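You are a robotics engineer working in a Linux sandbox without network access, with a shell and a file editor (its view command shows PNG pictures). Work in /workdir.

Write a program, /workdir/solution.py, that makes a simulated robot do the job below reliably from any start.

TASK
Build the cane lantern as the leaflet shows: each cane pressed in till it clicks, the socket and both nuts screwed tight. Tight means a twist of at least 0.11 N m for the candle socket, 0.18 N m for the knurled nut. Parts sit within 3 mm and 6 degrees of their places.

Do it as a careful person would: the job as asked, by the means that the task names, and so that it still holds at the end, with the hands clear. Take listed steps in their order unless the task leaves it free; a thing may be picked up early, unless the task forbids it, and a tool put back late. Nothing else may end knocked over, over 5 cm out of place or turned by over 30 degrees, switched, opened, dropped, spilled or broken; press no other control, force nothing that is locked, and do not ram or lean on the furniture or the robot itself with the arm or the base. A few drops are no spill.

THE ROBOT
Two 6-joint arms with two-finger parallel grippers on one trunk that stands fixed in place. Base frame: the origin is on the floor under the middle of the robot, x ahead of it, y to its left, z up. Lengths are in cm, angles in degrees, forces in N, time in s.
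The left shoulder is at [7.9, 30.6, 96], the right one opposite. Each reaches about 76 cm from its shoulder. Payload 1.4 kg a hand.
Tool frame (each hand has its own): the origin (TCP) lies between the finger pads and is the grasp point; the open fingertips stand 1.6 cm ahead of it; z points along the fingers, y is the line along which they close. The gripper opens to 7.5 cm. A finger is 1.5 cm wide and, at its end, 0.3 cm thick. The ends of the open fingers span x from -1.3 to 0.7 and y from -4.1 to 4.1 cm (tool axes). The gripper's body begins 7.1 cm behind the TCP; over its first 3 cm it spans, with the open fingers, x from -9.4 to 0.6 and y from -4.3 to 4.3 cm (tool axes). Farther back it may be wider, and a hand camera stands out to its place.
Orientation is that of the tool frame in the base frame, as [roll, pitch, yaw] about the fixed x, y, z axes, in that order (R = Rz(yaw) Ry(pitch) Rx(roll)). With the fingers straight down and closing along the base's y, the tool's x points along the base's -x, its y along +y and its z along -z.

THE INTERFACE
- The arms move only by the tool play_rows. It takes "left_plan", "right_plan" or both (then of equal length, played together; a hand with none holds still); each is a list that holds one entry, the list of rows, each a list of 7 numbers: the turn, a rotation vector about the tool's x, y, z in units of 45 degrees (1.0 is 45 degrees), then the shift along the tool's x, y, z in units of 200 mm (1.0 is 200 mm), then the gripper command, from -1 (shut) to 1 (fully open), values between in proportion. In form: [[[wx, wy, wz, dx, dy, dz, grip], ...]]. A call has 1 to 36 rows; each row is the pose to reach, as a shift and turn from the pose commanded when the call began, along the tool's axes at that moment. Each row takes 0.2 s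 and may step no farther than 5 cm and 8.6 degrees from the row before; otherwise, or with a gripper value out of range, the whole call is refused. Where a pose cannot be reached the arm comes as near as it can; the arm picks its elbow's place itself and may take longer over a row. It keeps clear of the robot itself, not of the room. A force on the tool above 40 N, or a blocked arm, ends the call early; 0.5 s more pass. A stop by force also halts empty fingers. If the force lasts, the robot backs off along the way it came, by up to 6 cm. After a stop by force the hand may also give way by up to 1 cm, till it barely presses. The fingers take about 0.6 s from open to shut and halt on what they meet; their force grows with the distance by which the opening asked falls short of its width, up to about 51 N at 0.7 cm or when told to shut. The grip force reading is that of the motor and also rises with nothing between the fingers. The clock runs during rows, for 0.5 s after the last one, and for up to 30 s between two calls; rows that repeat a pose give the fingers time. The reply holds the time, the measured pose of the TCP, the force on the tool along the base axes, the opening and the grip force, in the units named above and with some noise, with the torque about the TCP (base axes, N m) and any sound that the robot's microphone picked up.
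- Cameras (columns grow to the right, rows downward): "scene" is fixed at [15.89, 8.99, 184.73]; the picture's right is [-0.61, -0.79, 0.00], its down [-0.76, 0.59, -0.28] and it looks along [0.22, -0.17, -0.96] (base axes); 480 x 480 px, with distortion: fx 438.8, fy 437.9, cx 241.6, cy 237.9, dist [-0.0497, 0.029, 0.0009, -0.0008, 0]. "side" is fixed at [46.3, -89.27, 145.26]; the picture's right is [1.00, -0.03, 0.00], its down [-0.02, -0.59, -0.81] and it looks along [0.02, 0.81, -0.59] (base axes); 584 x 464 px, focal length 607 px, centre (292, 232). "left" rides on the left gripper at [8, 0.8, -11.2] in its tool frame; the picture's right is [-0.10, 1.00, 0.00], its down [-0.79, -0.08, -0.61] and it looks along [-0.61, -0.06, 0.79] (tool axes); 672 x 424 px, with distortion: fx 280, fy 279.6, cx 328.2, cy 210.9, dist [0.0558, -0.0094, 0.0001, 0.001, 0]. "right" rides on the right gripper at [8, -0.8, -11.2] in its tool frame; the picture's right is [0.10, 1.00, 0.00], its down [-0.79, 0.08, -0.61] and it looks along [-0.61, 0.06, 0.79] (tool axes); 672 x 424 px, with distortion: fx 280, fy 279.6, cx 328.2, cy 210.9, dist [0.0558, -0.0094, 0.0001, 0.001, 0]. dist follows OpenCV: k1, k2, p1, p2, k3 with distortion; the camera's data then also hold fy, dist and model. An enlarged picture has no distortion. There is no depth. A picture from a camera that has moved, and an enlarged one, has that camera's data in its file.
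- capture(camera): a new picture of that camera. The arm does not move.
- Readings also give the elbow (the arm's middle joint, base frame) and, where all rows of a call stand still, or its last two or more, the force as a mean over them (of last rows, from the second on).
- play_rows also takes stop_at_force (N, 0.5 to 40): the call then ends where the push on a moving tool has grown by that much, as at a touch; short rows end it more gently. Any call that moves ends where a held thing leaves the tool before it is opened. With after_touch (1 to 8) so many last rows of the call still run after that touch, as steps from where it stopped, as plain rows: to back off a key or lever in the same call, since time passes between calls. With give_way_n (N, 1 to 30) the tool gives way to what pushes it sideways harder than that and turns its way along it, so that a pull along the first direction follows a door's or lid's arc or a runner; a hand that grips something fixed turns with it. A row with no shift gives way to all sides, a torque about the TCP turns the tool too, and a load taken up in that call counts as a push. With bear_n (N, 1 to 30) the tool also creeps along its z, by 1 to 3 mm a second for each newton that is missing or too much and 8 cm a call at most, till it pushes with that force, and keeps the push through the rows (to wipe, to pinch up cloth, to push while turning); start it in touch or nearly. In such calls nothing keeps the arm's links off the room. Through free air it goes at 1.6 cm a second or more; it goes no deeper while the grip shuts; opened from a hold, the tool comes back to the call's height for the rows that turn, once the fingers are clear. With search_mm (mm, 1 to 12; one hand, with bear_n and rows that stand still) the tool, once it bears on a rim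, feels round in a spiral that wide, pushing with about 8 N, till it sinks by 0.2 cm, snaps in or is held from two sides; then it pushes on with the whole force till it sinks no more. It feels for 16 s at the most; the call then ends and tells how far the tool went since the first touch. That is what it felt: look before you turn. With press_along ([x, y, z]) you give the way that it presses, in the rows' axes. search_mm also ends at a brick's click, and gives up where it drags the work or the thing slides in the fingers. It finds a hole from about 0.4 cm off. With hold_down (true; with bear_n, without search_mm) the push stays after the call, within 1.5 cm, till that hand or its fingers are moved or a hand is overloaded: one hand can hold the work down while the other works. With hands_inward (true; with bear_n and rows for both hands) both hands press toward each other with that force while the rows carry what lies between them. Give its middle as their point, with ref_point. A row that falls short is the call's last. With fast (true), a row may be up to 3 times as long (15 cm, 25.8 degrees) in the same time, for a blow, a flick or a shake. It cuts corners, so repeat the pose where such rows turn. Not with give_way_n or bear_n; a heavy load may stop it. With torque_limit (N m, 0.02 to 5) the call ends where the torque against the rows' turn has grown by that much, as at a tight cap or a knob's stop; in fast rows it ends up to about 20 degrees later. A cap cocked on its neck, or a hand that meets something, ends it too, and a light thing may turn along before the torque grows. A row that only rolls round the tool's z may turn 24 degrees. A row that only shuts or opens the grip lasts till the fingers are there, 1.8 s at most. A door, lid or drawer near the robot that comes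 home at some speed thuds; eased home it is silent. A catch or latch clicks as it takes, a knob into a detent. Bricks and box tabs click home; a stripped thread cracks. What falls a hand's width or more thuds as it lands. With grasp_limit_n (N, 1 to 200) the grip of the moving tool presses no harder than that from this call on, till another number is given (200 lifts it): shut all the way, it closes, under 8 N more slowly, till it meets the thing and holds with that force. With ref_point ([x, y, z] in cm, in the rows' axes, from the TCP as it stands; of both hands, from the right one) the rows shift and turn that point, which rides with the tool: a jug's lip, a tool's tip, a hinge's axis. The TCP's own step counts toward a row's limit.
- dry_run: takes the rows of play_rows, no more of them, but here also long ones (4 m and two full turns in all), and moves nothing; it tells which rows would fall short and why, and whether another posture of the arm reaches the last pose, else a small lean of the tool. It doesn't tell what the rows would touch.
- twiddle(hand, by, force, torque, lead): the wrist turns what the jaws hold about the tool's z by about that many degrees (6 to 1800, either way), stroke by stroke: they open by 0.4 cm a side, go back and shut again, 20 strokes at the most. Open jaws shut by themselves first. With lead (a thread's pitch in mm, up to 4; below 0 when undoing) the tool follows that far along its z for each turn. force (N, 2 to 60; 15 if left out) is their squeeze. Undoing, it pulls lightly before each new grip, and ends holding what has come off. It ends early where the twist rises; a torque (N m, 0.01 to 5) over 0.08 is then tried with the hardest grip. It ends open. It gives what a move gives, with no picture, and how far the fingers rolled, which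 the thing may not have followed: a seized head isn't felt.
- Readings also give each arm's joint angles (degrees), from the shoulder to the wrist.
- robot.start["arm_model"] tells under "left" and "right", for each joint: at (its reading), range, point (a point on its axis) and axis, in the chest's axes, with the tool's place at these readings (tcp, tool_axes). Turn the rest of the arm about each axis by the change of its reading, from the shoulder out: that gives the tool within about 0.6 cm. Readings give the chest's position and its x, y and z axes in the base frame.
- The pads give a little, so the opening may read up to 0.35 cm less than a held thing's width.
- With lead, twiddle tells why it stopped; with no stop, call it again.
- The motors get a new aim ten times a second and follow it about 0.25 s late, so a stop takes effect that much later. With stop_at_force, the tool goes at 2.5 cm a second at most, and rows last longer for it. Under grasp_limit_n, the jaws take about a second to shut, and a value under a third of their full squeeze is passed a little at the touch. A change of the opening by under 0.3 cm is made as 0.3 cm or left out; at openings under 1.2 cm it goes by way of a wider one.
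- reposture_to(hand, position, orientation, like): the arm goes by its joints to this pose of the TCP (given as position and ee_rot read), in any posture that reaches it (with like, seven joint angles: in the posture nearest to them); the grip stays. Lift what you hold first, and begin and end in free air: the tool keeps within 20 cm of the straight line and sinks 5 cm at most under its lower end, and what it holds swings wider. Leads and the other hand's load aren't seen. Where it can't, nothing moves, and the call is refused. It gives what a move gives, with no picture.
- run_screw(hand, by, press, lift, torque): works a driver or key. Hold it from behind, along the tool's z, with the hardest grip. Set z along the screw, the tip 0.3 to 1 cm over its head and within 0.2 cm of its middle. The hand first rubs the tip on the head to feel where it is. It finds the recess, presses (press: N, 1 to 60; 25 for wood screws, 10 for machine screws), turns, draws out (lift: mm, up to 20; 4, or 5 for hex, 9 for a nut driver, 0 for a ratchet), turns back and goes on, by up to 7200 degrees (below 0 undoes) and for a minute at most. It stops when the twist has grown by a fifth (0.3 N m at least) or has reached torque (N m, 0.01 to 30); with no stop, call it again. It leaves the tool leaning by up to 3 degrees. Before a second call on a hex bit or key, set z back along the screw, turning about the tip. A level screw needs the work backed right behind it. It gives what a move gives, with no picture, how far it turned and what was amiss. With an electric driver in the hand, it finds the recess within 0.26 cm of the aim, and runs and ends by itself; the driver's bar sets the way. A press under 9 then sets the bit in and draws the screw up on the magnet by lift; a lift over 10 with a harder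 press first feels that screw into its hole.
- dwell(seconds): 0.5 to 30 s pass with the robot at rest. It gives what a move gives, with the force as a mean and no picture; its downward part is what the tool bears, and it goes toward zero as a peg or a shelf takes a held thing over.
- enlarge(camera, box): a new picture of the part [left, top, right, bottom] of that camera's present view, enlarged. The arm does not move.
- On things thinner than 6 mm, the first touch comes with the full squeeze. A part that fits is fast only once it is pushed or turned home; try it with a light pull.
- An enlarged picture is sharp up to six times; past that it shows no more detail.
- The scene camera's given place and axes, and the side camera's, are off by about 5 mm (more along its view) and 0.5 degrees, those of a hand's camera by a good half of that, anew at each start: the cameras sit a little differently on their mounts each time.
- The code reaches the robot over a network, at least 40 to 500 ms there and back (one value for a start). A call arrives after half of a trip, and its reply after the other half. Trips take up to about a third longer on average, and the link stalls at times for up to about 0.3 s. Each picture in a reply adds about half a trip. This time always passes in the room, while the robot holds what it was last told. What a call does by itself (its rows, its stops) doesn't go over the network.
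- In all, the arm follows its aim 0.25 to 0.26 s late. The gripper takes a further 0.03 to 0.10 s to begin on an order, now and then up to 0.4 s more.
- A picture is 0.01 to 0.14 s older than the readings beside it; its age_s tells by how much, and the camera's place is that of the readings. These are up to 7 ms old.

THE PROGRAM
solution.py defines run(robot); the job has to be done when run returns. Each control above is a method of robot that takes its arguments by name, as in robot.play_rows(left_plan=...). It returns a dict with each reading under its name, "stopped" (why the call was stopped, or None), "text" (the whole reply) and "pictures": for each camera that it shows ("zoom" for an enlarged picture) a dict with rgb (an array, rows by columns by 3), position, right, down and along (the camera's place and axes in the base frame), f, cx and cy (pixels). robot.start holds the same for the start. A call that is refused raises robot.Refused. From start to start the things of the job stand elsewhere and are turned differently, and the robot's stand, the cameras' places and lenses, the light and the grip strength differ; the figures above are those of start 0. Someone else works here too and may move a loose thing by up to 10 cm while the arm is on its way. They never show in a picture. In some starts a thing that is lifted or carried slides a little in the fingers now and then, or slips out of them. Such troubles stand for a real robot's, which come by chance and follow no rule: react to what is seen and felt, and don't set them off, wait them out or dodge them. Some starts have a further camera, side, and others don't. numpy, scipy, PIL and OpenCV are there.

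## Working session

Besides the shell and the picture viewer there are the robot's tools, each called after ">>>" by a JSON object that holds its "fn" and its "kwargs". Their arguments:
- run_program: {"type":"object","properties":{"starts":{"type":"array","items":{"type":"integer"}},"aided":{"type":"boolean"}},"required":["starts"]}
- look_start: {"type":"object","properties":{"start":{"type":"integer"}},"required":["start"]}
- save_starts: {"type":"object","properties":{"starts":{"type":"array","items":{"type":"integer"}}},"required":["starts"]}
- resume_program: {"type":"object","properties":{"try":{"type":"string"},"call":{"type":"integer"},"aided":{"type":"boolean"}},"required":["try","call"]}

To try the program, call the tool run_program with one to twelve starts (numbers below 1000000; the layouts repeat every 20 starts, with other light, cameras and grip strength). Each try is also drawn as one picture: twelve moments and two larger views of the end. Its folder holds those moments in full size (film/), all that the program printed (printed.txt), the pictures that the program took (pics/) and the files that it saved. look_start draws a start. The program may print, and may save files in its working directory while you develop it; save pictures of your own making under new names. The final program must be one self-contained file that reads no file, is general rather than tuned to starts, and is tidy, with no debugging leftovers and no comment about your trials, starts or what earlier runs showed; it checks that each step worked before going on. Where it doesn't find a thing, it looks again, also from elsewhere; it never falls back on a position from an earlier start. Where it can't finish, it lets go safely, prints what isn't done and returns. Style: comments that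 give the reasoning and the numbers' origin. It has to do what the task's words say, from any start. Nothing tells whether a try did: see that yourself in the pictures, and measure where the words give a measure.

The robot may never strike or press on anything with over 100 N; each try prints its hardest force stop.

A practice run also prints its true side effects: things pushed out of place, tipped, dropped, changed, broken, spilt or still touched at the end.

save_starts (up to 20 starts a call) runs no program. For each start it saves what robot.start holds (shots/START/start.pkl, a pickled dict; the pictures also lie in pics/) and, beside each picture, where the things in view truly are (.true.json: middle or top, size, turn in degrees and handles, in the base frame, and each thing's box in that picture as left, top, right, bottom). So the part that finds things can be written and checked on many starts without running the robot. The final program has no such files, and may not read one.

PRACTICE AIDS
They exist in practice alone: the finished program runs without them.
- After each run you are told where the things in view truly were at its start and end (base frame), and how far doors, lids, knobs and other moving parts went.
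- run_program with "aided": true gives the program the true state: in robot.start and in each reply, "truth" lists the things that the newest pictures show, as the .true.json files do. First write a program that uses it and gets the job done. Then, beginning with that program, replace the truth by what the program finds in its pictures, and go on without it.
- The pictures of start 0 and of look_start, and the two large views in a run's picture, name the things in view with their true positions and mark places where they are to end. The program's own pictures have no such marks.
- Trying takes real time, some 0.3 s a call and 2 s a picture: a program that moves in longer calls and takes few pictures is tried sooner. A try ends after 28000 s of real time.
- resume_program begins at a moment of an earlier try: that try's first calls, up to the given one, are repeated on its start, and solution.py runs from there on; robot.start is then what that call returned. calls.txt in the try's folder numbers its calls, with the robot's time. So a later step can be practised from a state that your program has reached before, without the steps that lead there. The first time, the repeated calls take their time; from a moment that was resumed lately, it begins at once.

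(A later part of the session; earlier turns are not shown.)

```bash
cd /workdir; cat src/a_geom.py src/b_parts.py
```

```text
"""Build the cane lantern: socket, candle, glass, twelve canes, ring and two nuts.

Lengths are in cm and angles in degrees unless a name says otherwise.  Poses are 4x4 matrices in the base
frame.  The scene camera finds the parts to about a centimetre.  Everything finer is seen by the hand that does
the work, by fitting a part's outline to an enlarged picture shortly before it is taken or put down.
"""
from collections import namedtuple
from functools import lru_cache
from itertools import product

import cv2
import numpy as np
from scipy.ndimage import gaussian_filter1d
from scipy.spatial import ConvexHull

UP = np.array([0.0, 0.0, 1.0])


class Setback(Exception):
    """A step did not work; whoever catches this looks again and has another go."""


class Lost(Setback):
    """A thing is not where it was last seen, so the whole table has to be looked over."""


# ---------------------------------------------------------------- geometry

def rot(vector):
    """The rotation matrix of a rotation vector in degrees."""
    return cv2.Rodrigues(np.radians(np.asarray(vector, float)))[0]


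def rotvec(R):
    return np.degrees(cv2.Rodrigues(np.ascontiguousarray(R))[0].ravel())


def squared_up(M):
    """The rotation nearest to a matrix of rounded axes."""
    U, _, V = np.linalg.svd(M)
    return U @ V


def frame(position=(0, 0, 0), R=None):
    T = np.eye(4)
    T[:3, 3] = position
    if R is not None:
        T[:3, :3] = R
    return T


def inv(T):
    return frame(-T[:3, :3].T @ T[:3, 3], T[:3, :3].T)


def carried(T, points):
    return np.asarray(points, float) @ T[:3, :3].T + T[:3, 3]


def nudged(T, step):
    """T shifted by step[:3] and turned about its own origin by step[3:], both along the base axes."""
    return frame(T[:3, 3] + step[:3], rot(step[3:6]) @ T[:3, :3])


def gap_to(T, goal):
    """The step that nudges T onto goal."""
    return np.r_[goal[:3, 3] - T[:3, 3], rotvec(goal[:3, :3] @ T[:3, :3].T)]


def raised(T, height):
    return frame(T[:3, 3] + height * UP, T[:3, :3])


def upright(position, yaw=0.0):
    return frame(position, rot(yaw * UP))


def bearing(vector):
    return np.degrees(np.arctan2(vector[1], vector[0]))


def toward(angle):
    a = np.radians(angle)
    return np.stack([np.cos(a), np.sin(a), 0 * a], -1)


def wrapped(angle, period=360.0):
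    return (angle + period / 2) % period - period / 2


def tilt_of(T):
    return np.degrees(np.arccos(np.clip(T[2, 2], -1, 1)))


def flat_distance(a, b):
    return np.linalg.norm((np.asarray(a) - b)[..., :2], axis=-1)


def hand_pose(position, heading, lean=0.0):
    """Fingers down and closing level, leaning forward by lean; the camera looks along heading."""
    return frame(position, rot(heading * UP) @ rot([0, -lean, 0]) @ np.diag([-1.0, 1.0, -1.0]))


def heading_of(T):
    return bearing(T[:3, 1]) - 90


# ---------------------------------------------------------------- the parts

# Pictures are turned into three tones (see tones_of).  A material is the mix of them that steps down by about 1
# from a part to what lies behind it.
WOOD = (1.2, 0.0, 0.0)
BRASS = (0.0, 4.0, 0.0)
BAMBOO = (0.8, 5.0, 0.0)  # yellower than the wood, so that it shows against the foot as well
WAX = (4.0, 0.0, 0.7)
PANE = (0.0, 35.0, 0.0)
SHADE = (0.0, 0.0, -1.5)
NOTHING = (0.0, 0.0, 0.0)


class Shape:
    """A part as upright barrels (x, y, radius, bottom, top, material) and holes (x, y, radius, z, material).

    The origin is the middle of its underside.  Screens are barrels that hide edges but are not fitted.
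    """

    def __init__(self, barrels=(), holes=(), screens=()):
        self.barrels, self.holes, self.screens = list(barrels), list(holes), list(screens)

    def __add__(self, other):
        return Shape(self.barrels + other.barrels, self.holes + other.holes, self.screens + other.screens)

    def at(self, offset):
        x, y, z = offset
        shifted = [[(a + x, b + y, r, low + z, high + z, m) for a, b, r, low, high, m in group]
                   for group in (self.barrels, self.screens)]
        return Shape(shifted[0], [(a + x, b + y, r, h + z, m) for a, b, r, h, m in self.holes], shifted[1])

    def as_screen(self):
        return Shape(screens=self.barrels + self.screens)

    @property
    def radius(self):
        return max(np.hypot(x, y) + r for x, y, r, *_ in self.barrels)

    @property
    def height(self):
        return max(barrel[4] for barrel in self.barrels)

    def hull(self, margin):
        """Points round the part, with a margin."""
        ring = toward(np.arange(0, 360, 30))
        return np.vstack([[x, y, z] + (r + margin) * ring for x, y, r, low, high, _ in self.barrels for z in (low, high)])


# Sizes were measured in enlarged pictures.  Foot and ring share 14 stations; the posts stand at 0 and 7.
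PLATE_RADIUS, RING_BORE, STATION_RADIUS = 7.8, 4.6, 6.2
FOOT_TOP, RING_HEIGHT, POST_SHOULDER, POST_TOP = 1.6, 1.4, 7.6, 10.0
CANE_RADIUS, CANE_LENGTH, CANE_SEAT = 0.45, 8.2, 0.6  # a cane ends as high above the table in rack and foot
RACK_TOP, RACK_PITCH, RACK_SIZE = 2.4, 3.8, (23.0, 3.3)
STATION_ANGLES = np.arange(14) * 360 / 14
STATIONS = STATION_RADIUS * toward(STATION_ANGLES)
POSTS = (0, 7)
HOLES = [k for k in range(14) if k not in POSTS]

# The outlines end where the chamfers begin, a little under the top faces.
POST = Shape([(0, 0, 0.64, FOOT_TOP, POST_SHOULDER, BRASS), (0, 0, 0.39, POST_SHOULDER, POST_TOP - 0.25, BRASS)])
BARE_FOOT = Shape([(0, 0, 7.78, 0, FOOT_TOP - 0.15, WOOD)]) + POST.at(STATIONS[0]) + POST.at(STATIONS[7])
FOOT_HOLE = Shape(holes=[(0, 0, 0.45, FOOT_TOP - 0.05, SHADE)])
FOOT = sum((FOOT_HOLE.at(STATIONS[k]) for k in HOLES), BARE_FOOT)
RING = Shape([(0, 0, 7.78, 0, RING_HEIGHT - 0.2, WOOD)],
             [(x, y, 0.49, RING_HEIGHT - 0.25, SHADE) for x, y, _ in STATIONS])
CANE = Shape([(0, 0, CANE_RADIUS, 0.06, CANE_LENGTH - 0.06, BAMBOO)])
SOCKET = Shape([(0, 0, 2.4, 0, 0.4, BRASS), (0, 0, 1.4, 0.4, 3.0, BRASS)])
CANDLE = Shape([(0, 0, 1.1, 0, 3.35, WAX)])
GLASS = Shape([(0, 0, 2.8, 0, 7.6, PANE)])
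NUT = Shape([(0, 0, 1.3, 0, 1.3, BRASS)])

RACK_PLACES = np.array([[(k - 2.5) * RACK_PITCH, 0, CANE_SEAT] for k in range(6)])


def rack_with(places):
    """A rack with canes in these of its six places; its block is a row of screens."""
    block = Shape(screens=[(x, 0, 1.8, 0, RACK_TOP, NOTHING) for x in np.linspace(-10.2, 10.2, 13)])
    empty = Shape(holes=[(0, 0, 0.48, RACK_TOP - CANE_SEAT, SHADE)])
    return sum(((CANE if k in places else empty).at(place) for k, place in enumerate(RACK_PLACES)), block)


FULL_RACK = rack_with(range(6))

# How a part is taken: the height of the fingertips on it, its width there, the opening that clears it, the squeeze
# and its weight (N).  The foot is carried by a post and the ring by its wall; wax and glass are held lightly.
Grasp = namedtuple('Grasp', 'tip width opening force weight pinches', defaults=[np.zeros((1, 3))])
GRASPS = {'foot': Grasp(5.4, 1.3, 3.2, 200, 4.0, STATIONS[list(POSTS)]), 'ring': Grasp(0.2, 3.2, 5.0, 200, 1.0, STATIONS),
          'socket': Grasp(1.3, 2.8, 4.6, 30, 0.8), 'candle': Grasp(2.2, 2.2, 4.0, 15, 0.1),
          'glass': Grasp(5.4, 5.6, 7.5, 15, 0.8), 'nut': Grasp(0.2, 2.6, 4.4, 30, 0.5), 'cane': Grasp(6.5, 0.9, 2.4, 200, 0.0)}


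def grasp_of(name):
    return GRASPS[name.split()[0]]
```

```bash
cd /workdir; cat src/c_view.py src/d_fit.py
```

```text
# ---------------------------------------------------------------- pictures

class View:
    """A picture with its camera."""

    def __init__(self, picture, pose=None):
        self.rgb = picture.get('rgb')
        self.pose = self.stated_pose(picture) if pose is None else pose
        self.f = np.array([picture['f'], picture.get('fy', picture['f'])], float)
        self.centre = np.array([picture['cx'], picture['cy']], float)
        self.dist = np.array(picture.get('dist', [0] * 5), float)
        self.size = np.array(self.rgb.shape[1::-1])
        self.fingers = []  # corner points of each finger, if the camera rides on a hand
        self._tones = None

    @staticmethod
    def stated_pose(picture):
        axes = np.array([picture['right'], picture['down'], picture['along']], float).T
        return frame(picture['position'], squared_up(axes))

    @property
    def tones(self):
        if self._tones is None:
            self._tones = tones_of(cv2.GaussianBlur(self.rgb.astype(np.float32), (0, 0), 1.0))
        return self._tones

    def project(self, points):
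        X = (np.asarray(points, float) - self.pose[:3, 3]) @ self.pose[:3, :3]
        depth = np.maximum(X[..., 2], 0.5)
        x, y = X[..., 0] / depth, X[..., 1] / depth
        if self.dist.any():
            k1, k2, p1, p2, k3 = self.dist
            r = np.minimum(x * x + y * y, 2.5)  # beyond the picture's corners the polynomial would fold back
            g = 1 + r * (k1 + r * (k2 + r * k3))
            x, y = x * g + 2 * p1 * x * y + p2 * (r + 2 * x * x), y * g + p1 * (r + 2 * y * y) + 2 * p2 * x * y
        return np.stack([x, y], -1) * self.f + self.centre

    def shows(self, pixels, margin=0):
        return np.all((pixels >= margin) & (pixels <= self.size - 1 - margin), axis=-1)

    def covered(self, pixels):
        """Which pixels show a finger."""
        hidden = np.zeros(len(pixels), bool)
        for corners in self.fingers:
            sides = ConvexHull(self.project(corners)).equations
            hidden |= np.all(pixels @ sides[:, :2].T + sides[:, 2] < 0, 1)
        return hidden

    def pixels_per_cm(self, point):
        return self.f[0] / max((point - self.pose[:3, 3]) @ self.pose[:3, 2], 1.0)

    def box_round(self, points):
        """The part of the picture that holds these points, or None if they are out of sight."""
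        pixels = self.project(points)
        low, high = np.maximum(pixels.min(0), 0), np.minimum(pixels.max(0), self.size)
        return [int(v) for v in np.r_[low, high]] if np.all(high - low > 12) else None


WARM, GREEN, LIGHT = 0, 1, 2


def tones_of(rgb):
    """Log colour ratios, which shade and exposure hardly change, and log brightness.

    Against the blue-grey table WARM is about +1 for wood and brass and +0.2 for the candle.  GREEN is about
    +0.3 for brass, -0.05 for wood and +0.03 for the glass.
    """
    r, g, b = np.log(np.moveaxis(rgb, -1, 0) + 8)
    return np.stack([r - b, g - (r + b) / 2, (r + g) / 2], -1).astype(np.float32)


def sampled(image, pixels):
    pixels = pixels.astype(np.float32)
    return cv2.remap(image, pixels[..., 0], pixels[..., 1], cv2.INTER_LINEAR, borderMode=cv2.BORDER_REPLICATE)


# ---------------------------------------------------------------- fitting a part's outline to a picture

def ray_hits(eye, points, barrel, margin):
    """Where the rays from eye through points enter a barrel: 1 at the point itself, inf for a miss."""
    x, y, radius, low, high = barrel[:5]
    start, ray = eye[:2] - [x, y], points - eye
    a, b = np.sum(ray[:, :2] ** 2, 1) + 1e-9, ray[:, :2] @ start
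    square = b * b - a * (start @ start - (radius + margin) ** 2)
    half = np.sqrt(np.maximum(square, 0)) / a
    levels = (np.array([[low - margin], [high + margin]]) - eye[2]) / (ray[:, 2] + 1e-9)
    enter, leave = np.maximum(-b / a - half, levels.min(0)), np.minimum(-b / a + half, levels.max(0))
    return np.where((square > 0) & (enter < leave), enter, np.inf)


def outline(shape, eye):
    """Points on the edges that are seen from eye, with their tangents, outward directions and materials."""
    def circle(x, y, radius, z):
        out = toward(np.linspace(0, 360, int(np.clip(30 * radius, 20, 120)), endpoint=False))
        return [x, y, z] + radius * out, np.cross(UP, out), out

    edges = []
    for index, (x, y, radius, low, high, material) in enumerate(shape.barrels):
        for z, side in ((high, -1), (low, 1)):  # from above, the far half of the top and the near half of the base
            points, along, out = circle(x, y, radius, z)
            seen = side * np.sum((eye - points) * out, 1) > 0
            edges.append((points[seen], along[seen], out[seen], material, index))
        distance = flat_distance(eye, [x, y, 0])
        heights = np.arange(low + 0.1, high, 0.2)[:, None]
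        for side in (-1, 1) if distance > radius else ():
            out = toward(bearing(eye - [x, y, 0]) + side * np.degrees(np.arccos(radius / distance)))
            points = [x, y, 0] + radius * out + heights * UP
            edges.append((points, 0 * points + UP, 0 * points + out, material, index))
    edges += [(*circle(*hole[:4]), hole[4], -1) for hole in shape.holes]

    points, along, out = (np.vstack([edge[k] for edge in edges]) for k in range(3))
    materials = np.vstack([np.tile(edge[3], (len(edge[0]), 1)) for edge in edges])
    owner = np.concatenate([np.full(len(edge[0]), edge[4]) for edge in edges])
    seen = np.ones(len(points), bool)
    for index, barrel in enumerate(shape.barrels + shape.screens):
        in_front = ray_hits(eye, points, barrel, 0.1) < 0.96
        alike = np.all(materials == barrel[5], 1) & (ray_hits(eye, points, barrel, 0.05) < np.inf)
        seen &= (owner == index) | ~(in_front | alike)
    return points[seen], along[seen], out[seen], materials[seen]


class Fit:
    """The pose at which a shape matches a picture, starting from a guess that may be reach cm off.

    spread holds how far the pose may be expected to differ from the guess: three shifts and three turns, along
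    and about the axes of the frame `about` (the part's own if none is given).  support is the share of the
    outline in sight that has an edge on it.
    """

    def __init__(self, view, shape, guess, spread, reach, about=None):
        self.view, self.shape, self.guess, self.spread = view, shape, guess, np.array(spread, float)
        self.about = guess if about is None else about
        self.step = np.zeros(6)
        self.scale = view.pixels_per_cm(carried(guess, shape.height / 2 * UP))
        self.support, self.count = 0.0, 0
        if not self.trace():
            return
        span = min(reach, 0.25 + reach / 5)
        if reach > span:
            self.adjust(self.normals @ self.best_shift(reach), np.ones(self.count), reach)
        for span in (span, span, max(span / 2, 0.15), 0.15, 0.1):
            if not self.trace():
                return
            self.adjust(*self.find_edges(span), span / 4)
        if self.trace():
            offsets, weights = self.find_edges(0.2)
            self.on_edge = (weights > 0.5) & (np.abs(offsets) < 0.8 + 0.05 * self.scale)
            self.support = self.on_edge.mean()

    def pose_at(self, step):
        return self.about @ frame(step[:3], rot(step[3:])) @ inv(self.about) @ self.guess

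    @property
    def pose(self):
        return self.pose_at(self.step)

    def trace(self):
        """Project the outline at the present pose; False if too little of it is in sight."""
        view, pose = self.view, self.pose
        points, along, out, materials = outline(self.shape, carried(inv(pose), view.pose[:3, 3]))
        pixels, ahead, outside = (view.project(carried(pose, points + 0.01 * d)) for d in (0, along, out))
        normals = (ahead - pixels)[:, ::-1] * [1, -1]
        normals /= np.linalg.norm(normals, axis=1)[:, None] + 1e-12
        normals *= np.sign(np.sum(normals * (outside - pixels), 1))[:, None]
        seen = view.shows(pixels, 4) & ~view.covered(pixels)
        self.points, self.pixels, self.normals, self.materials = points[seen], pixels[seen], normals[seen], materials[seen]
        self.count = seen.sum()
        return self.count >= 12

    def best_shift(self, reach):
        """The shift in the picture that puts most of the outline on edges, tried in a shrunken copy."""
        shrink = min(1.0, (3 + 8 / reach) / self.scale)
        small = cv2.GaussianBlur(cv2.resize(self.view.tones, None, fx=shrink, fy=shrink, interpolation=cv2.INTER_AREA), (0, 0), 1)
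        steps = np.arange(-int(reach * self.scale * shrink), int(reach * self.scale * shrink) + 1)
        shifts = np.stack(np.meshgrid(steps, steps), -1).reshape(-1, 2)
        places = (self.pixels[:, None] + 0.5) * shrink - 0.5 + shifts
        drop = sampled(small, places - self.normals[:, None]) - sampled(small, places + self.normals[:, None])
        score = np.clip(np.einsum('nsc,nc->ns', drop, self.materials), -0.1, 0.5).mean(0)
        return shifts[np.argmax(score * (1 - 0.1 * np.sum(shifts ** 2, 1) / steps[-1] ** 2))] / shrink

    def find_edges(self, span):
        """How many pixels outward of each outline point the clearest edge lies, and a weight for it."""
        blur = max(1.0, 0.025 * self.scale, 0.1 * span * self.scale)
        pitch = blur / 3
        rim = 8  # samples at either end that only feed the smoothing
        half = int(span * self.scale / pitch) + 1
        offsets = np.arange(-half - rim, half + rim + 1) * pitch
        line = self.pixels[:, None] + self.normals[:, None] * offsets[:, None]
        beside = self.normals[:, None, ::-1] * [1, -1] * blur
        tones = np.mean([sampled(self.view.tones, line + k * beside) for k in (-1.5, 0, 1.5)], 0)
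        profile = np.einsum('nsc,nc->ns', tones, self.materials)
        drop = -gaussian_filter1d(profile, 3, order=1)[:, rim:-rim] * 3 * np.hypot(1, 1.4 / blur) * np.sqrt(2 * np.pi)
        offsets = offsets[rim:-rim]
        peak = np.argmax((drop * (1 - 0.5 * (offsets / offsets[-1]) ** 2))[:, 1:-1], 1) + 1
        before, top, after = (drop[np.arange(len(peak)), peak + k] for k in (-1, 0, 1))
        between = np.clip((before - after) / np.minimum(2 * (before - 2 * top + after), -1e-9), -1, 1)
        return offsets[peak] + between * pitch, np.clip(top / 0.3, 0, 1) ** 2

    def adjust(self, offsets, weights, tolerance):
        """Move the pose so that the outline goes out by offsets, heeding misses beyond tolerance (cm) less."""
        def misses(step):
            moved = self.view.project(carried(self.pose_at(step), self.points)) - self.pixels
            return (np.sum(moved * self.normals, 1) - offsets) / self.scale

        # Neighbouring points err alike, so the whole outline counts as 20 measurements of 0.03 cm each.
        worth = weights * 20 / self.count / max(0.03, tolerance / 2) ** 2
        for _ in range(4):
            miss = misses(self.step)
            slopes = np.stack([misses(self.step + 0.01 * unit) - miss for unit in np.eye(6)], 1) / 0.01
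            weighted = slopes.T * worth / (1 + (miss / tolerance) ** 2)
            self.step = self.step - np.linalg.solve(weighted @ slopes + np.diag(self.spread ** -2),
                                                    weighted @ miss + self.step / self.spread ** 2)
```

```bash
cd /workdir; cat src/e_arm.py
```

```text
# ---------------------------------------------------------------- one arm

JOINTS = [0, 1, 3, 4, 5, 6]  # the third of the seven listed joints never moves
SPRINGS = np.radians([80, 80, 80, 10, 10, 10])  # N m per degree that a joint lags, from pressing on a table
MID_POSTURE = np.array([20.0, 35, 85, 55, 90, 0])  # the joint angles over the middle of the table
FULL_OPENING = 7.5
FINGERTIP = np.array([0, 0, 1.6])

# A finger in slices: z in the tool frame, x of its back edge (the front edge is at 0.6), and its inner and outer
# faces as distances from the pad.  The ends are from the robot's description, the rest is from pictures.
FINGER = np.array([[1.6, -0.6, 0.0, 0.3], [-0.7, -2.55, 0.0, 0.7], [-4.9, -6.2, 0.5, 2.2], [-7.1, -9.4, 0.8, 2.4]])


def finger_corners(opening, side, margin):
    return np.array([[x, side * (opening / 2 + y), z + margin] for z, back, inner, outer in FINGER
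                     for x in (back - margin, 0.6 + margin) for y in (inner - margin, outer + margin)])


@lru_cache(None)
def hand_points(opening):
    """Points on fingers, body and camera, in the tool frame."""
    points = []
    for z in np.arange(1.6, -7.2, -0.58):
        back, inner, outer = (np.interp(-z, -FINGER[:, 0], FINGER[:, k]) for k in (1, 2, 3))
        points += [[x, side * (opening / 2 + y), z] for x in np.linspace(back, 0.6, 3 + int(-back))
                   for y in (inner, outer) for side in (-1, 1)]
    points += [[x, y, -7.1] for x in np.linspace(-9.4, 0.6, 9) for y in np.linspace(-4.3, 4.3, 8)]
    points += [[x, y, -10.1] for x in (-9.4, 0.6) for y in np.linspace(-4.3, 4.3, 8)]
    points += [[x, y, -11.2] + 1.6 * side * axis for x, y in ((8, -0.8), (8, 0.8)) for axis in np.eye(3) for side in (-1, 1)]
    points += [[x, 0, -11.2] for x in (2, 3.5, 5)]
    return np.array(points)


class Arm:
    """Moves one arm to true poses.

    The readings are off by some degrees: each joint has an offset that changes slowly with its angle and load.
    Once the offsets and the camera's seat are known, poses are converted between "as read" and "true" both ways.
    """

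    def __init__(self, robot, side):
        self.robot, self.side = robot, side
        start, model = robot.start, robot.start['arm_model'][side]
        chest = frame(start['chest position'], squared_up(np.array(start['chest axes']).T))
        self.rest = np.array(model['at'])[JOINTS]
        self.limits = np.array(model['range'], float)[JOINTS]
        self.pivots = carried(chest, np.array(model['point'])[JOINTS])
        self.axes = np.array(model['axis'])[JOINTS] @ chest[:3, :3].T
        self.axes /= np.linalg.norm(self.axes, axis=1)[:, None]
        self.rest_tool = chest @ frame(model['tcp'], squared_up(np.array(model['tool_axes']).T))
        self.shoulder = self.pivots[0]
        self.outward = np.sign(self.shoulder[1])
        self.offset_terms = np.zeros((4, 6))
        self.opening = FULL_OPENING
        self.load, self.held, self.weight = None, None, 0.0  # what the hand holds: shape, pose in the tool frame, N
        self.take_readings(start)
        self.command = self.read.copy()
        self.lens = start['pictures'][side]
        self.stated_seat = inv(self.read) @ View.stated_pose(self.lens)
        self.seat = self.stated_seat.copy()

    # Kinematics

    def forward(self, q):
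        """The tool's pose, and its Jacobian in cm and degrees per degree."""
        R, t, axes, pivots = np.eye(3), np.zeros(3), [], []
        for axis, pivot, angle in zip(self.axes, self.pivots, q - self.rest):
            axes.append(R @ axis)
            pivots.append(R @ pivot + t)
            turn = rot(axis * angle)
            t, R = t + R @ (pivot - turn @ pivot), R @ turn
        T = frame(t, R) @ self.rest_tool
        return T, np.vstack([np.radians(np.cross(axes, T[:3, 3] - pivots)).T, np.transpose(axes)])

    def solve(self, T):
        """Joint angles for a pose, and how far (cm, or 3 degrees) they fall short of it."""
        swing = bearing(T[:3, 3] - self.shoulder)
        q = np.r_[swing * self.axes[0, 2], MID_POSTURE[1:]]
        seed, jacobian = self.forward(q)
        q[5] = wrapped(heading_of(T) - heading_of(seed)) * np.sign(jacobian[5, 5])
        weight = np.array([1, 1, 1, 0.35, 0.35, 0.35])
        for _ in range(30):
            q = np.clip(q, *self.limits.T)
            now, jacobian = self.forward(q)
            miss, jacobian = gap_to(now, T) * weight, jacobian * weight[:, None]
            if np.linalg.norm(miss) < 0.003:
                break
            step = np.linalg.solve(jacobian.T @ jacobian + 1e-4 * np.eye(6), jacobian.T @ miss)
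            q = q + step * min(1, 25 / np.abs(step).max())
        return q, np.linalg.norm(miss)

    def slack(self, T):
        """Degrees left to the nearest joint stop at a true pose; negative where it is out of reach."""
        q, miss = self.solve(T)
        if miss > 0.05:
            return -miss
        q = q - self.offsets(q)
        room = np.minimum(q - self.limits[:, 0], self.limits[:, 1] - q)
        room[2] -= 25  # the elbow is straight at about 15 degrees, and a nearly straight arm is hard to steer
        return room.min()

    def offset_basis(self, q):
        """What a joint's offset may follow: nothing, its angle (twice), and the lever that gravity has on it."""
        angle = np.radians(q - MID_POSTURE)
        return np.array([np.ones(6), np.sin(angle), np.cos(angle) - 1, 3 * self.forward(q)[1][2]])

    def offsets(self, q):
        return np.sum(self.offset_terms * self.offset_basis(q), 0)

    def as_true(self, read, q):
        return self.forward(q + self.offsets(q))[0] @ inv(self.forward(q)[0]) @ read

    def as_read(self, T):
        q = self.solve(T)[0]
        return self.forward(q - self.offsets(q - self.offsets(q)))[0] @ inv(self.forward(q)[0]) @ T

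    def sprung(self, command, force, point):
        """The command that, with the tool held at the given one, exerts force (N) at a point of the tool frame."""
        q = self.solve(command)[0]
        now, jacobian = self.forward(q)
        moment = np.cross(now[:3, :3] @ point, force)
        torques = (np.degrees(jacobian[:3]).T @ force + jacobian[3:].T @ moment) / 100
        return self.forward(q + torques / SPRINGS)[0] @ inv(now) @ command

    def command_for(self, goal):
        command = self.as_read(goal)
        return command if self.load is None else self.sprung(command, self.weight * UP, self.held[:3, 3])

    # Readings

    def take_readings(self, reply):
        roll, pitch, yaw = reply[self.side + '_ee_rot']
        self.read = frame(reply[self.side + '_position'], rot([0, 0, yaw]) @ rot([0, pitch, 0]) @ rot([roll, 0, 0]))
        self.q = np.array(reply[self.side + '_joint angles'])[JOINTS]
        self.width = reply[self.side + '_width']
        self.force = np.array(reply.get(self.side + '_mean force', reply[self.side + '_contact_force']))
        self.reply = reply

    @property
    def pose(self):
        return self.as_true(self.read, self.q)

    @property
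    def lag(self):
        """How far the tool stays above its command: 0.2 to 0.5 going down in free air, more on contact."""
        return self.read[2, 3] - self.command[2, 3]

    def bulk(self):
        """Points on the hand and on what it holds, in the tool frame."""
        points = hand_points(round(max(self.opening, self.width), 1))
        return points if self.load is None else np.vstack([points, carried(self.held, self.load.hull(0))])

    def look(self, points=None):
        """A picture from the hand's camera at its true pose, enlarged round the points if some are given."""
        box = None if points is None else self.view_from(self.pose, self.width).box_round(points)
        if box is None:
            picture = self.robot.capture(camera=self.side)['pictures'][self.side]
        else:
            picture = self.robot.enlarge(camera=self.side, box=box)['pictures']['zoom']
        self.read = View.stated_pose(picture) @ inv(self.stated_seat)
        return self.view_from(self.pose, self.width, picture)

    def view_from(self, pose, opening, picture=None):
        view = View(picture or self.lens, pose @ self.seat)
        view.fingers = [carried(pose, finger_corners(opening, side, 0.2)) for side in (-1, 1)]
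        return view

    # Moves

    def play(self, commands, openings=None, **options):
        """Play commands (poses as read), one a row, with the opening asked in each row.  False if it was stopped."""
        openings = [self.opening] * len(commands) if openings is None else openings
        for first in range(0, len(commands), 36):
            part = commands[first:first + 36]
            steps = [inv(self.command) @ T for T in part]
            rows = [np.r_[rotvec(s[:3, :3]) / 45, s[:3, 3] / 20, 2 * w / FULL_OPENING - 1].tolist()
                    for s, w in zip(steps, openings[first:])]
            self.take_readings(self.robot.play_rows(**{self.side + '_plan': [rows]}, **options))
            self.command, self.opening = part[-1], openings[first + len(part) - 1]
            if self.reply['stopped'] or 'out of reach' in self.reply['text']:
                self.command = self.read.copy()
                return False
        return True

    @staticmethod
    def line(start, goal, speed):
        """Rows along a straight line, at speed in cm/s; a row lasts 0.2 s and may turn by 8.6 degrees."""
        gap = gap_to(start, goal)
        count = int(max(1, np.ceil(np.linalg.norm(gap[:3]) / (0.2 * speed)), np.ceil(np.linalg.norm(gap[3:]) / 8)))
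        return [nudged(start, gap * k / count) for k in range(1, count + 1)]

    def sweep(self, start, goal, speed):
        """Rows that turn all joints evenly, which keeps clear of their stops, lifted where that way would sag."""
        (a, _), (b, _) = self.solve(start), self.solve(goal)
        ends = [gap_to(self.forward(q)[0], T) for q, T in ((a, start), (b, goal))]
        way = [nudged(self.forward(a + (b - a) * s)[0], ends[0] * (1 - s) + ends[1] * s) for s in np.linspace(0, 1, 201)]
        gaps = np.array([gap_to(*pair) for pair in zip(way, way[1:])])
        effort = np.cumsum(np.maximum(np.linalg.norm(gaps[:, :3], axis=1) / (0.2 * speed), np.linalg.norm(gaps[:, 3:], axis=1) / 7))
        count, rows = int(np.ceil(effort[-1])), []
        for k in 1 + np.searchsorted(effort, effort[-1] * np.arange(1, count) / max(count, 1)):
            sag = np.interp(k, [0, 200], [start[2, 3], goal[2, 3]]) - way[k][2, 3]
            while sag > 0.3 and self.solve(raised(way[k], sag + 0.3))[1] > 0.01:
                sag -= 0.5
            rows.append(raised(way[k], max(sag, 0)))
        return rows + [goal]

    def move(self, *goals, speed=16.0, opening=None):
        """Go through true poses and let the arm come to rest.  Short or upright stretches are straight."""
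        rows = [self.command]
        for goal in map(self.command_for, goals):
            gap = gap_to(rows[-1], goal)
            straight = np.linalg.norm(gap[:2]) < 4 and np.linalg.norm(gap[3:]) < 10
            rows += (self.line if straight else self.sweep)(rows[-1], goal, speed)
        if opening is not None:
            self.opening = opening
        if not self.play(rows[1:] + rows[-1:] * (2 + int(speed / 6))):
            raise Setback('a move was cut short')

    def steer(self, goal, speed=4.0):
        """A short move to a true pose that makes up for the way the tool now trails its command."""
        target = nudged(self.command, gap_to(self.read, self.as_read(goal)))
        if not self.play(self.line(self.command, target, speed) + [target]):
            raise Setback('a move was cut short')

    def descend(self, goal, heights=(1.2, 0.4, 0.0)):
        """Come down in stages.  The joints' friction stays the same while they keep moving, so each stage can
        make up for what the last one missed."""
        for height in heights:
            self.steer(raised(goal, height))

    def sink(self, depth, speed=3.0):
        """Command the tool down by depth and return how far it went."""
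        before, target = self.read[2, 3], raised(self.command, -depth)
        self.play(self.line(self.command, target, speed) + [target])
        return before - self.read[2, 3]

    def grip(self, opening, force=None):
        options = {} if force is None else {'grasp_limit_n': force}
        self.play([self.command] * 2, [opening] * 2, **options)
```

```bash
cd /workdir; cat src/f_survey.py
```

```text
# ---------------------------------------------------------------- finding the parts with the scene camera

class TopView:
    """The table as seen from straight above, pieced together from enlarged pictures of the scene camera."""

    CELL = 0.25
    LEVEL = 1.2  # drawn for this height above the table, about the middle of the flat parts

    def __init__(self, views, table, shoulders):
        self.eye, self.table = views[0].pose[:3, 3], table
        x, y = np.meshgrid(np.arange(15, 95, self.CELL), np.arange(-70, 70, self.CELL), indexing='ij')
        self.grid = np.stack([x, y, 0 * x + table + self.LEVEL], -1)
        tones, depth = np.zeros(self.grid.shape, np.float32), np.zeros(x.shape)
        for view in views:
            pixels = view.project(self.grid)
            inside = np.minimum(pixels, view.size - 1 - pixels).min(-1).clip(0, 10) * view.f[0]
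            better = inside > depth
            tones[better] = sampled(cv2.GaussianBlur(view.tones, (0, 0), 1.0), pixels)[better]
            depth[better] = inside[better]

        middle = (depth > 0) & (np.abs(x - 55) < 18) & (np.abs(y) < 45)  # most of this is bare table
        self.warm, self.green, self.light = np.moveaxis(tones - np.median(tones[middle], 0), -1, 0)
        plain = (depth > 0) & (np.abs(self.warm) < 0.07) & (np.abs(self.green) < 0.04) & (np.abs(self.light) < 0.45)
        _, labels, stats, _ = cv2.connectedComponentsWithStats(self.opened(plain, 1.5), connectivity=4)
        self.top = self.filled(labels == 1 + np.argmax(stats[1:, cv2.CC_STAT_AREA]))
        self.in_sight = depth > 0
        self.timber = (self.warm > 0.35) & self.top
        self.brass = self.timber & (self.green > 0.075)
        self.unclaimed = self.top.copy()
        self.likely = np.min([flat_distance(self.grid, s) for s in shoulders], 0) < 76  # the arms' reach

    def opened(self, mask, size):
        return cv2.morphologyEx(mask.astype(np.uint8), cv2.MORPH_OPEN, np.ones([int(size / self.CELL) | 1] * 2))

    @staticmethod
    def filled(mask):
        hull = cv2.convexHull(cv2.findNonZero(mask.astype(np.uint8)))
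        return cv2.fillConvexPoly(np.zeros(mask.shape, np.uint8), hull, 1) > 0

    def distance_to(self, mask):
        return cv2.distanceTransform((~mask).astype(np.uint8), cv2.DIST_L2, 5) * self.CELL

    def along_ray(self, points, height):
        """Where the camera's rays through these points pass a height above the table."""
        ray = np.asarray(points, float) - self.eye
        return self.eye + ray * (self.table + height - self.eye[2]) / ray[..., 2:]

    def cells(self, points):
        """The (column, row) at which points are drawn."""
        return (self.along_ray(points, self.LEVEL) - self.grid[0, 0])[..., 1::-1] / self.CELL

    def mean_over(self, image, region):
        """At each cell, the mean of the image over a region of offsets (x, y) from it."""
        span = np.arange(-15, 15.01, self.CELL)
        kernel = region(*np.meshgrid(span, span, indexing='ij')).astype(np.float32)
        return cv2.filter2D(image.astype(np.float32), -1, kernel / kernel.sum(), borderType=cv2.BORDER_CONSTANT)

    def band(self, image, inner, outer):
        return self.mean_over(image, lambda x, y: (np.hypot(x, y) >= inner) & (np.hypot(x, y) < outer))

    def best(self, score, least, shape, height=LEVEL):
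        """The place on the table with the highest score, which is then claimed; None if it is under least."""
        score = np.where(self.unclaimed & self.likely, cv2.GaussianBlur(score, (0, 0), 1), -np.inf)
        cell = np.unravel_index(np.argmax(score), score.shape)
        if score[cell] < least:
            return None
        pose = upright(np.r_[self.along_ray(self.grid[cell], height)[:2], self.table])
        self.claim(shape, pose)
        return pose

    def claim(self, shape, pose):
        drawn = np.zeros(self.top.shape, np.uint8)
        for barrel in shape.barrels + shape.screens:
            corners = self.cells(carried(pose, Shape([barrel]).hull(0.5)))
            cv2.fillConvexPoly(drawn, cv2.convexHull(np.int32(np.round(corners))), 1)
        self.unclaimed &= drawn == 0

    def rack(self, side):
        length, width = np.array(RACK_SIZE) / 2
        inside = self.mean_over(self.timber, lambda x, y: (np.abs(x) < length) & (np.abs(y) < width))
        around = self.mean_over(self.timber, lambda x, y: (np.abs(x) < length + 2) & (np.abs(y) < width + 1.5))
        return self.best(np.where(self.grid[..., 1] * side > 0, 1.5 * inside - around, 0), 0.55, FULL_RACK)

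    def foot(self, shape):
        inside = np.minimum(self.band(self.timber, 2, RING_BORE), self.band(self.timber, RING_BORE, PLATE_RADIUS))
        pose = self.best(inside - self.band(self.timber, PLATE_RADIUS, PLATE_RADIUS + 1.5), 0.5, Shape(), 0.8)
        if pose is None:
            return None
        posts = (STATIONS[list(POSTS), None] + np.linspace(2.5, 9, 14)[:, None] * UP)
        brass = cv2.GaussianBlur(self.brass.astype(np.float32), (0, 0), 2)
        turned = [pose @ upright(0, yaw) for yaw in range(0, 180, 2)]
        pose = max(turned, key=lambda T: sampled(brass, self.cells(carried(T, posts))).sum())
        self.claim(shape, pose)
        return pose

    def ring(self):
        timber = self.timber & self.unclaimed
        score = (self.band(timber, RING_BORE, PLATE_RADIUS) - self.band(timber, 0, RING_BORE)
                 - 0.5 * self.band(timber, PLATE_RADIUS, PLATE_RADIUS + 1.5))
        return self.best(score, 0.6, RING, 0.7)

    def leave_out_leaflets(self):
        """The leaflet's drawings pass for parts.  They are the large wooden patches left, and all behind them."""
        timber = cv2.morphologyEx((self.timber & self.unclaimed).astype(np.uint8), cv2.MORPH_CLOSE, np.ones((5, 5)))
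        _, labels, stats, _ = cv2.connectedComponentsWithStats(self.opened(timber, 1.0))
        wooden = np.bincount(labels.ravel(), ~self.brass.ravel()) * self.CELL ** 2
        drawings = (wooden > 15)[labels] & (labels > 0)
        self.likely &= self.distance_to(np.logical_or.accumulate(drawings, 0)) > 2.5

    def brass_disc(self, shape, height):
        """A socket or a nut.  The other kit's washer lies between them in size, so the rim must be where it belongs."""
        brass, radius = self.brass & self.unclaimed, shape.radius
        clear = self.band(self.in_sight & ~brass, radius + 0.2, radius + 0.7)
        return self.best(self.band(brass, 0, radius - 0.1) + clear - 1, 0.55, shape, height)

    def drab(self):
        """The cells that hold no strong colour."""
        return self.distance_to((np.abs(self.warm) > 0.4) | (np.abs(self.green) > 0.07) | ~self.top) > 0.6

    def candle(self):
        """A pale spot that, unlike the leaflet's paper, stands out from the table on every side."""
        pale = self.drab() * (self.warm + 0.15 * self.light.clip(0))
        sides = [self.mean_over(pale, lambda x, y, d=d: np.hypot(x - d[0], y - d[1]) < 0.8)
                 for d in 3 * toward(np.arange(0, 360, 45))]
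        return self.best(self.band(pale, 0, 1.9) - np.max(sides, 0), 0.03, CANDLE, CANDLE.height / 2)

    def glass(self):
        """Only its wall shows, faintly green: rings at several heights, each drawn where the camera sees it."""
        usable = self.drab() & self.unclaimed
        tint = usable * self.green.clip(-0.01, 0.03)
        wall, share = (self.band(image, GLASS.radius - 0.5, GLASS.radius) for image in (tint, usable))
        places = [self.cells(self.grid + (z - self.LEVEL) * UP) for z in np.linspace(0.5, 7.1, 7)]
        wall, share = (np.mean([sampled(image, place) for place in places], 0) for image in (wall, share))
        return self.best(wall / np.maximum(share, 0.6) - self.band(tint, 6, 9), 0.011, GLASS)

    def other_things(self):
        """Barrels over whatever else stands on the table, as tall as the other kit's pegs."""
        odd = self.opened((np.abs(self.warm) > 0.15) & self.unclaimed & (self.distance_to(~self.top) > 1), 1.0)
        lattice = (slice(None, None, 6),) * 2
        return [(x, y, 1.0, self.table, self.table + 10) for x, y, _ in self.grid[lattice][odd[lattice] > 0]]
```

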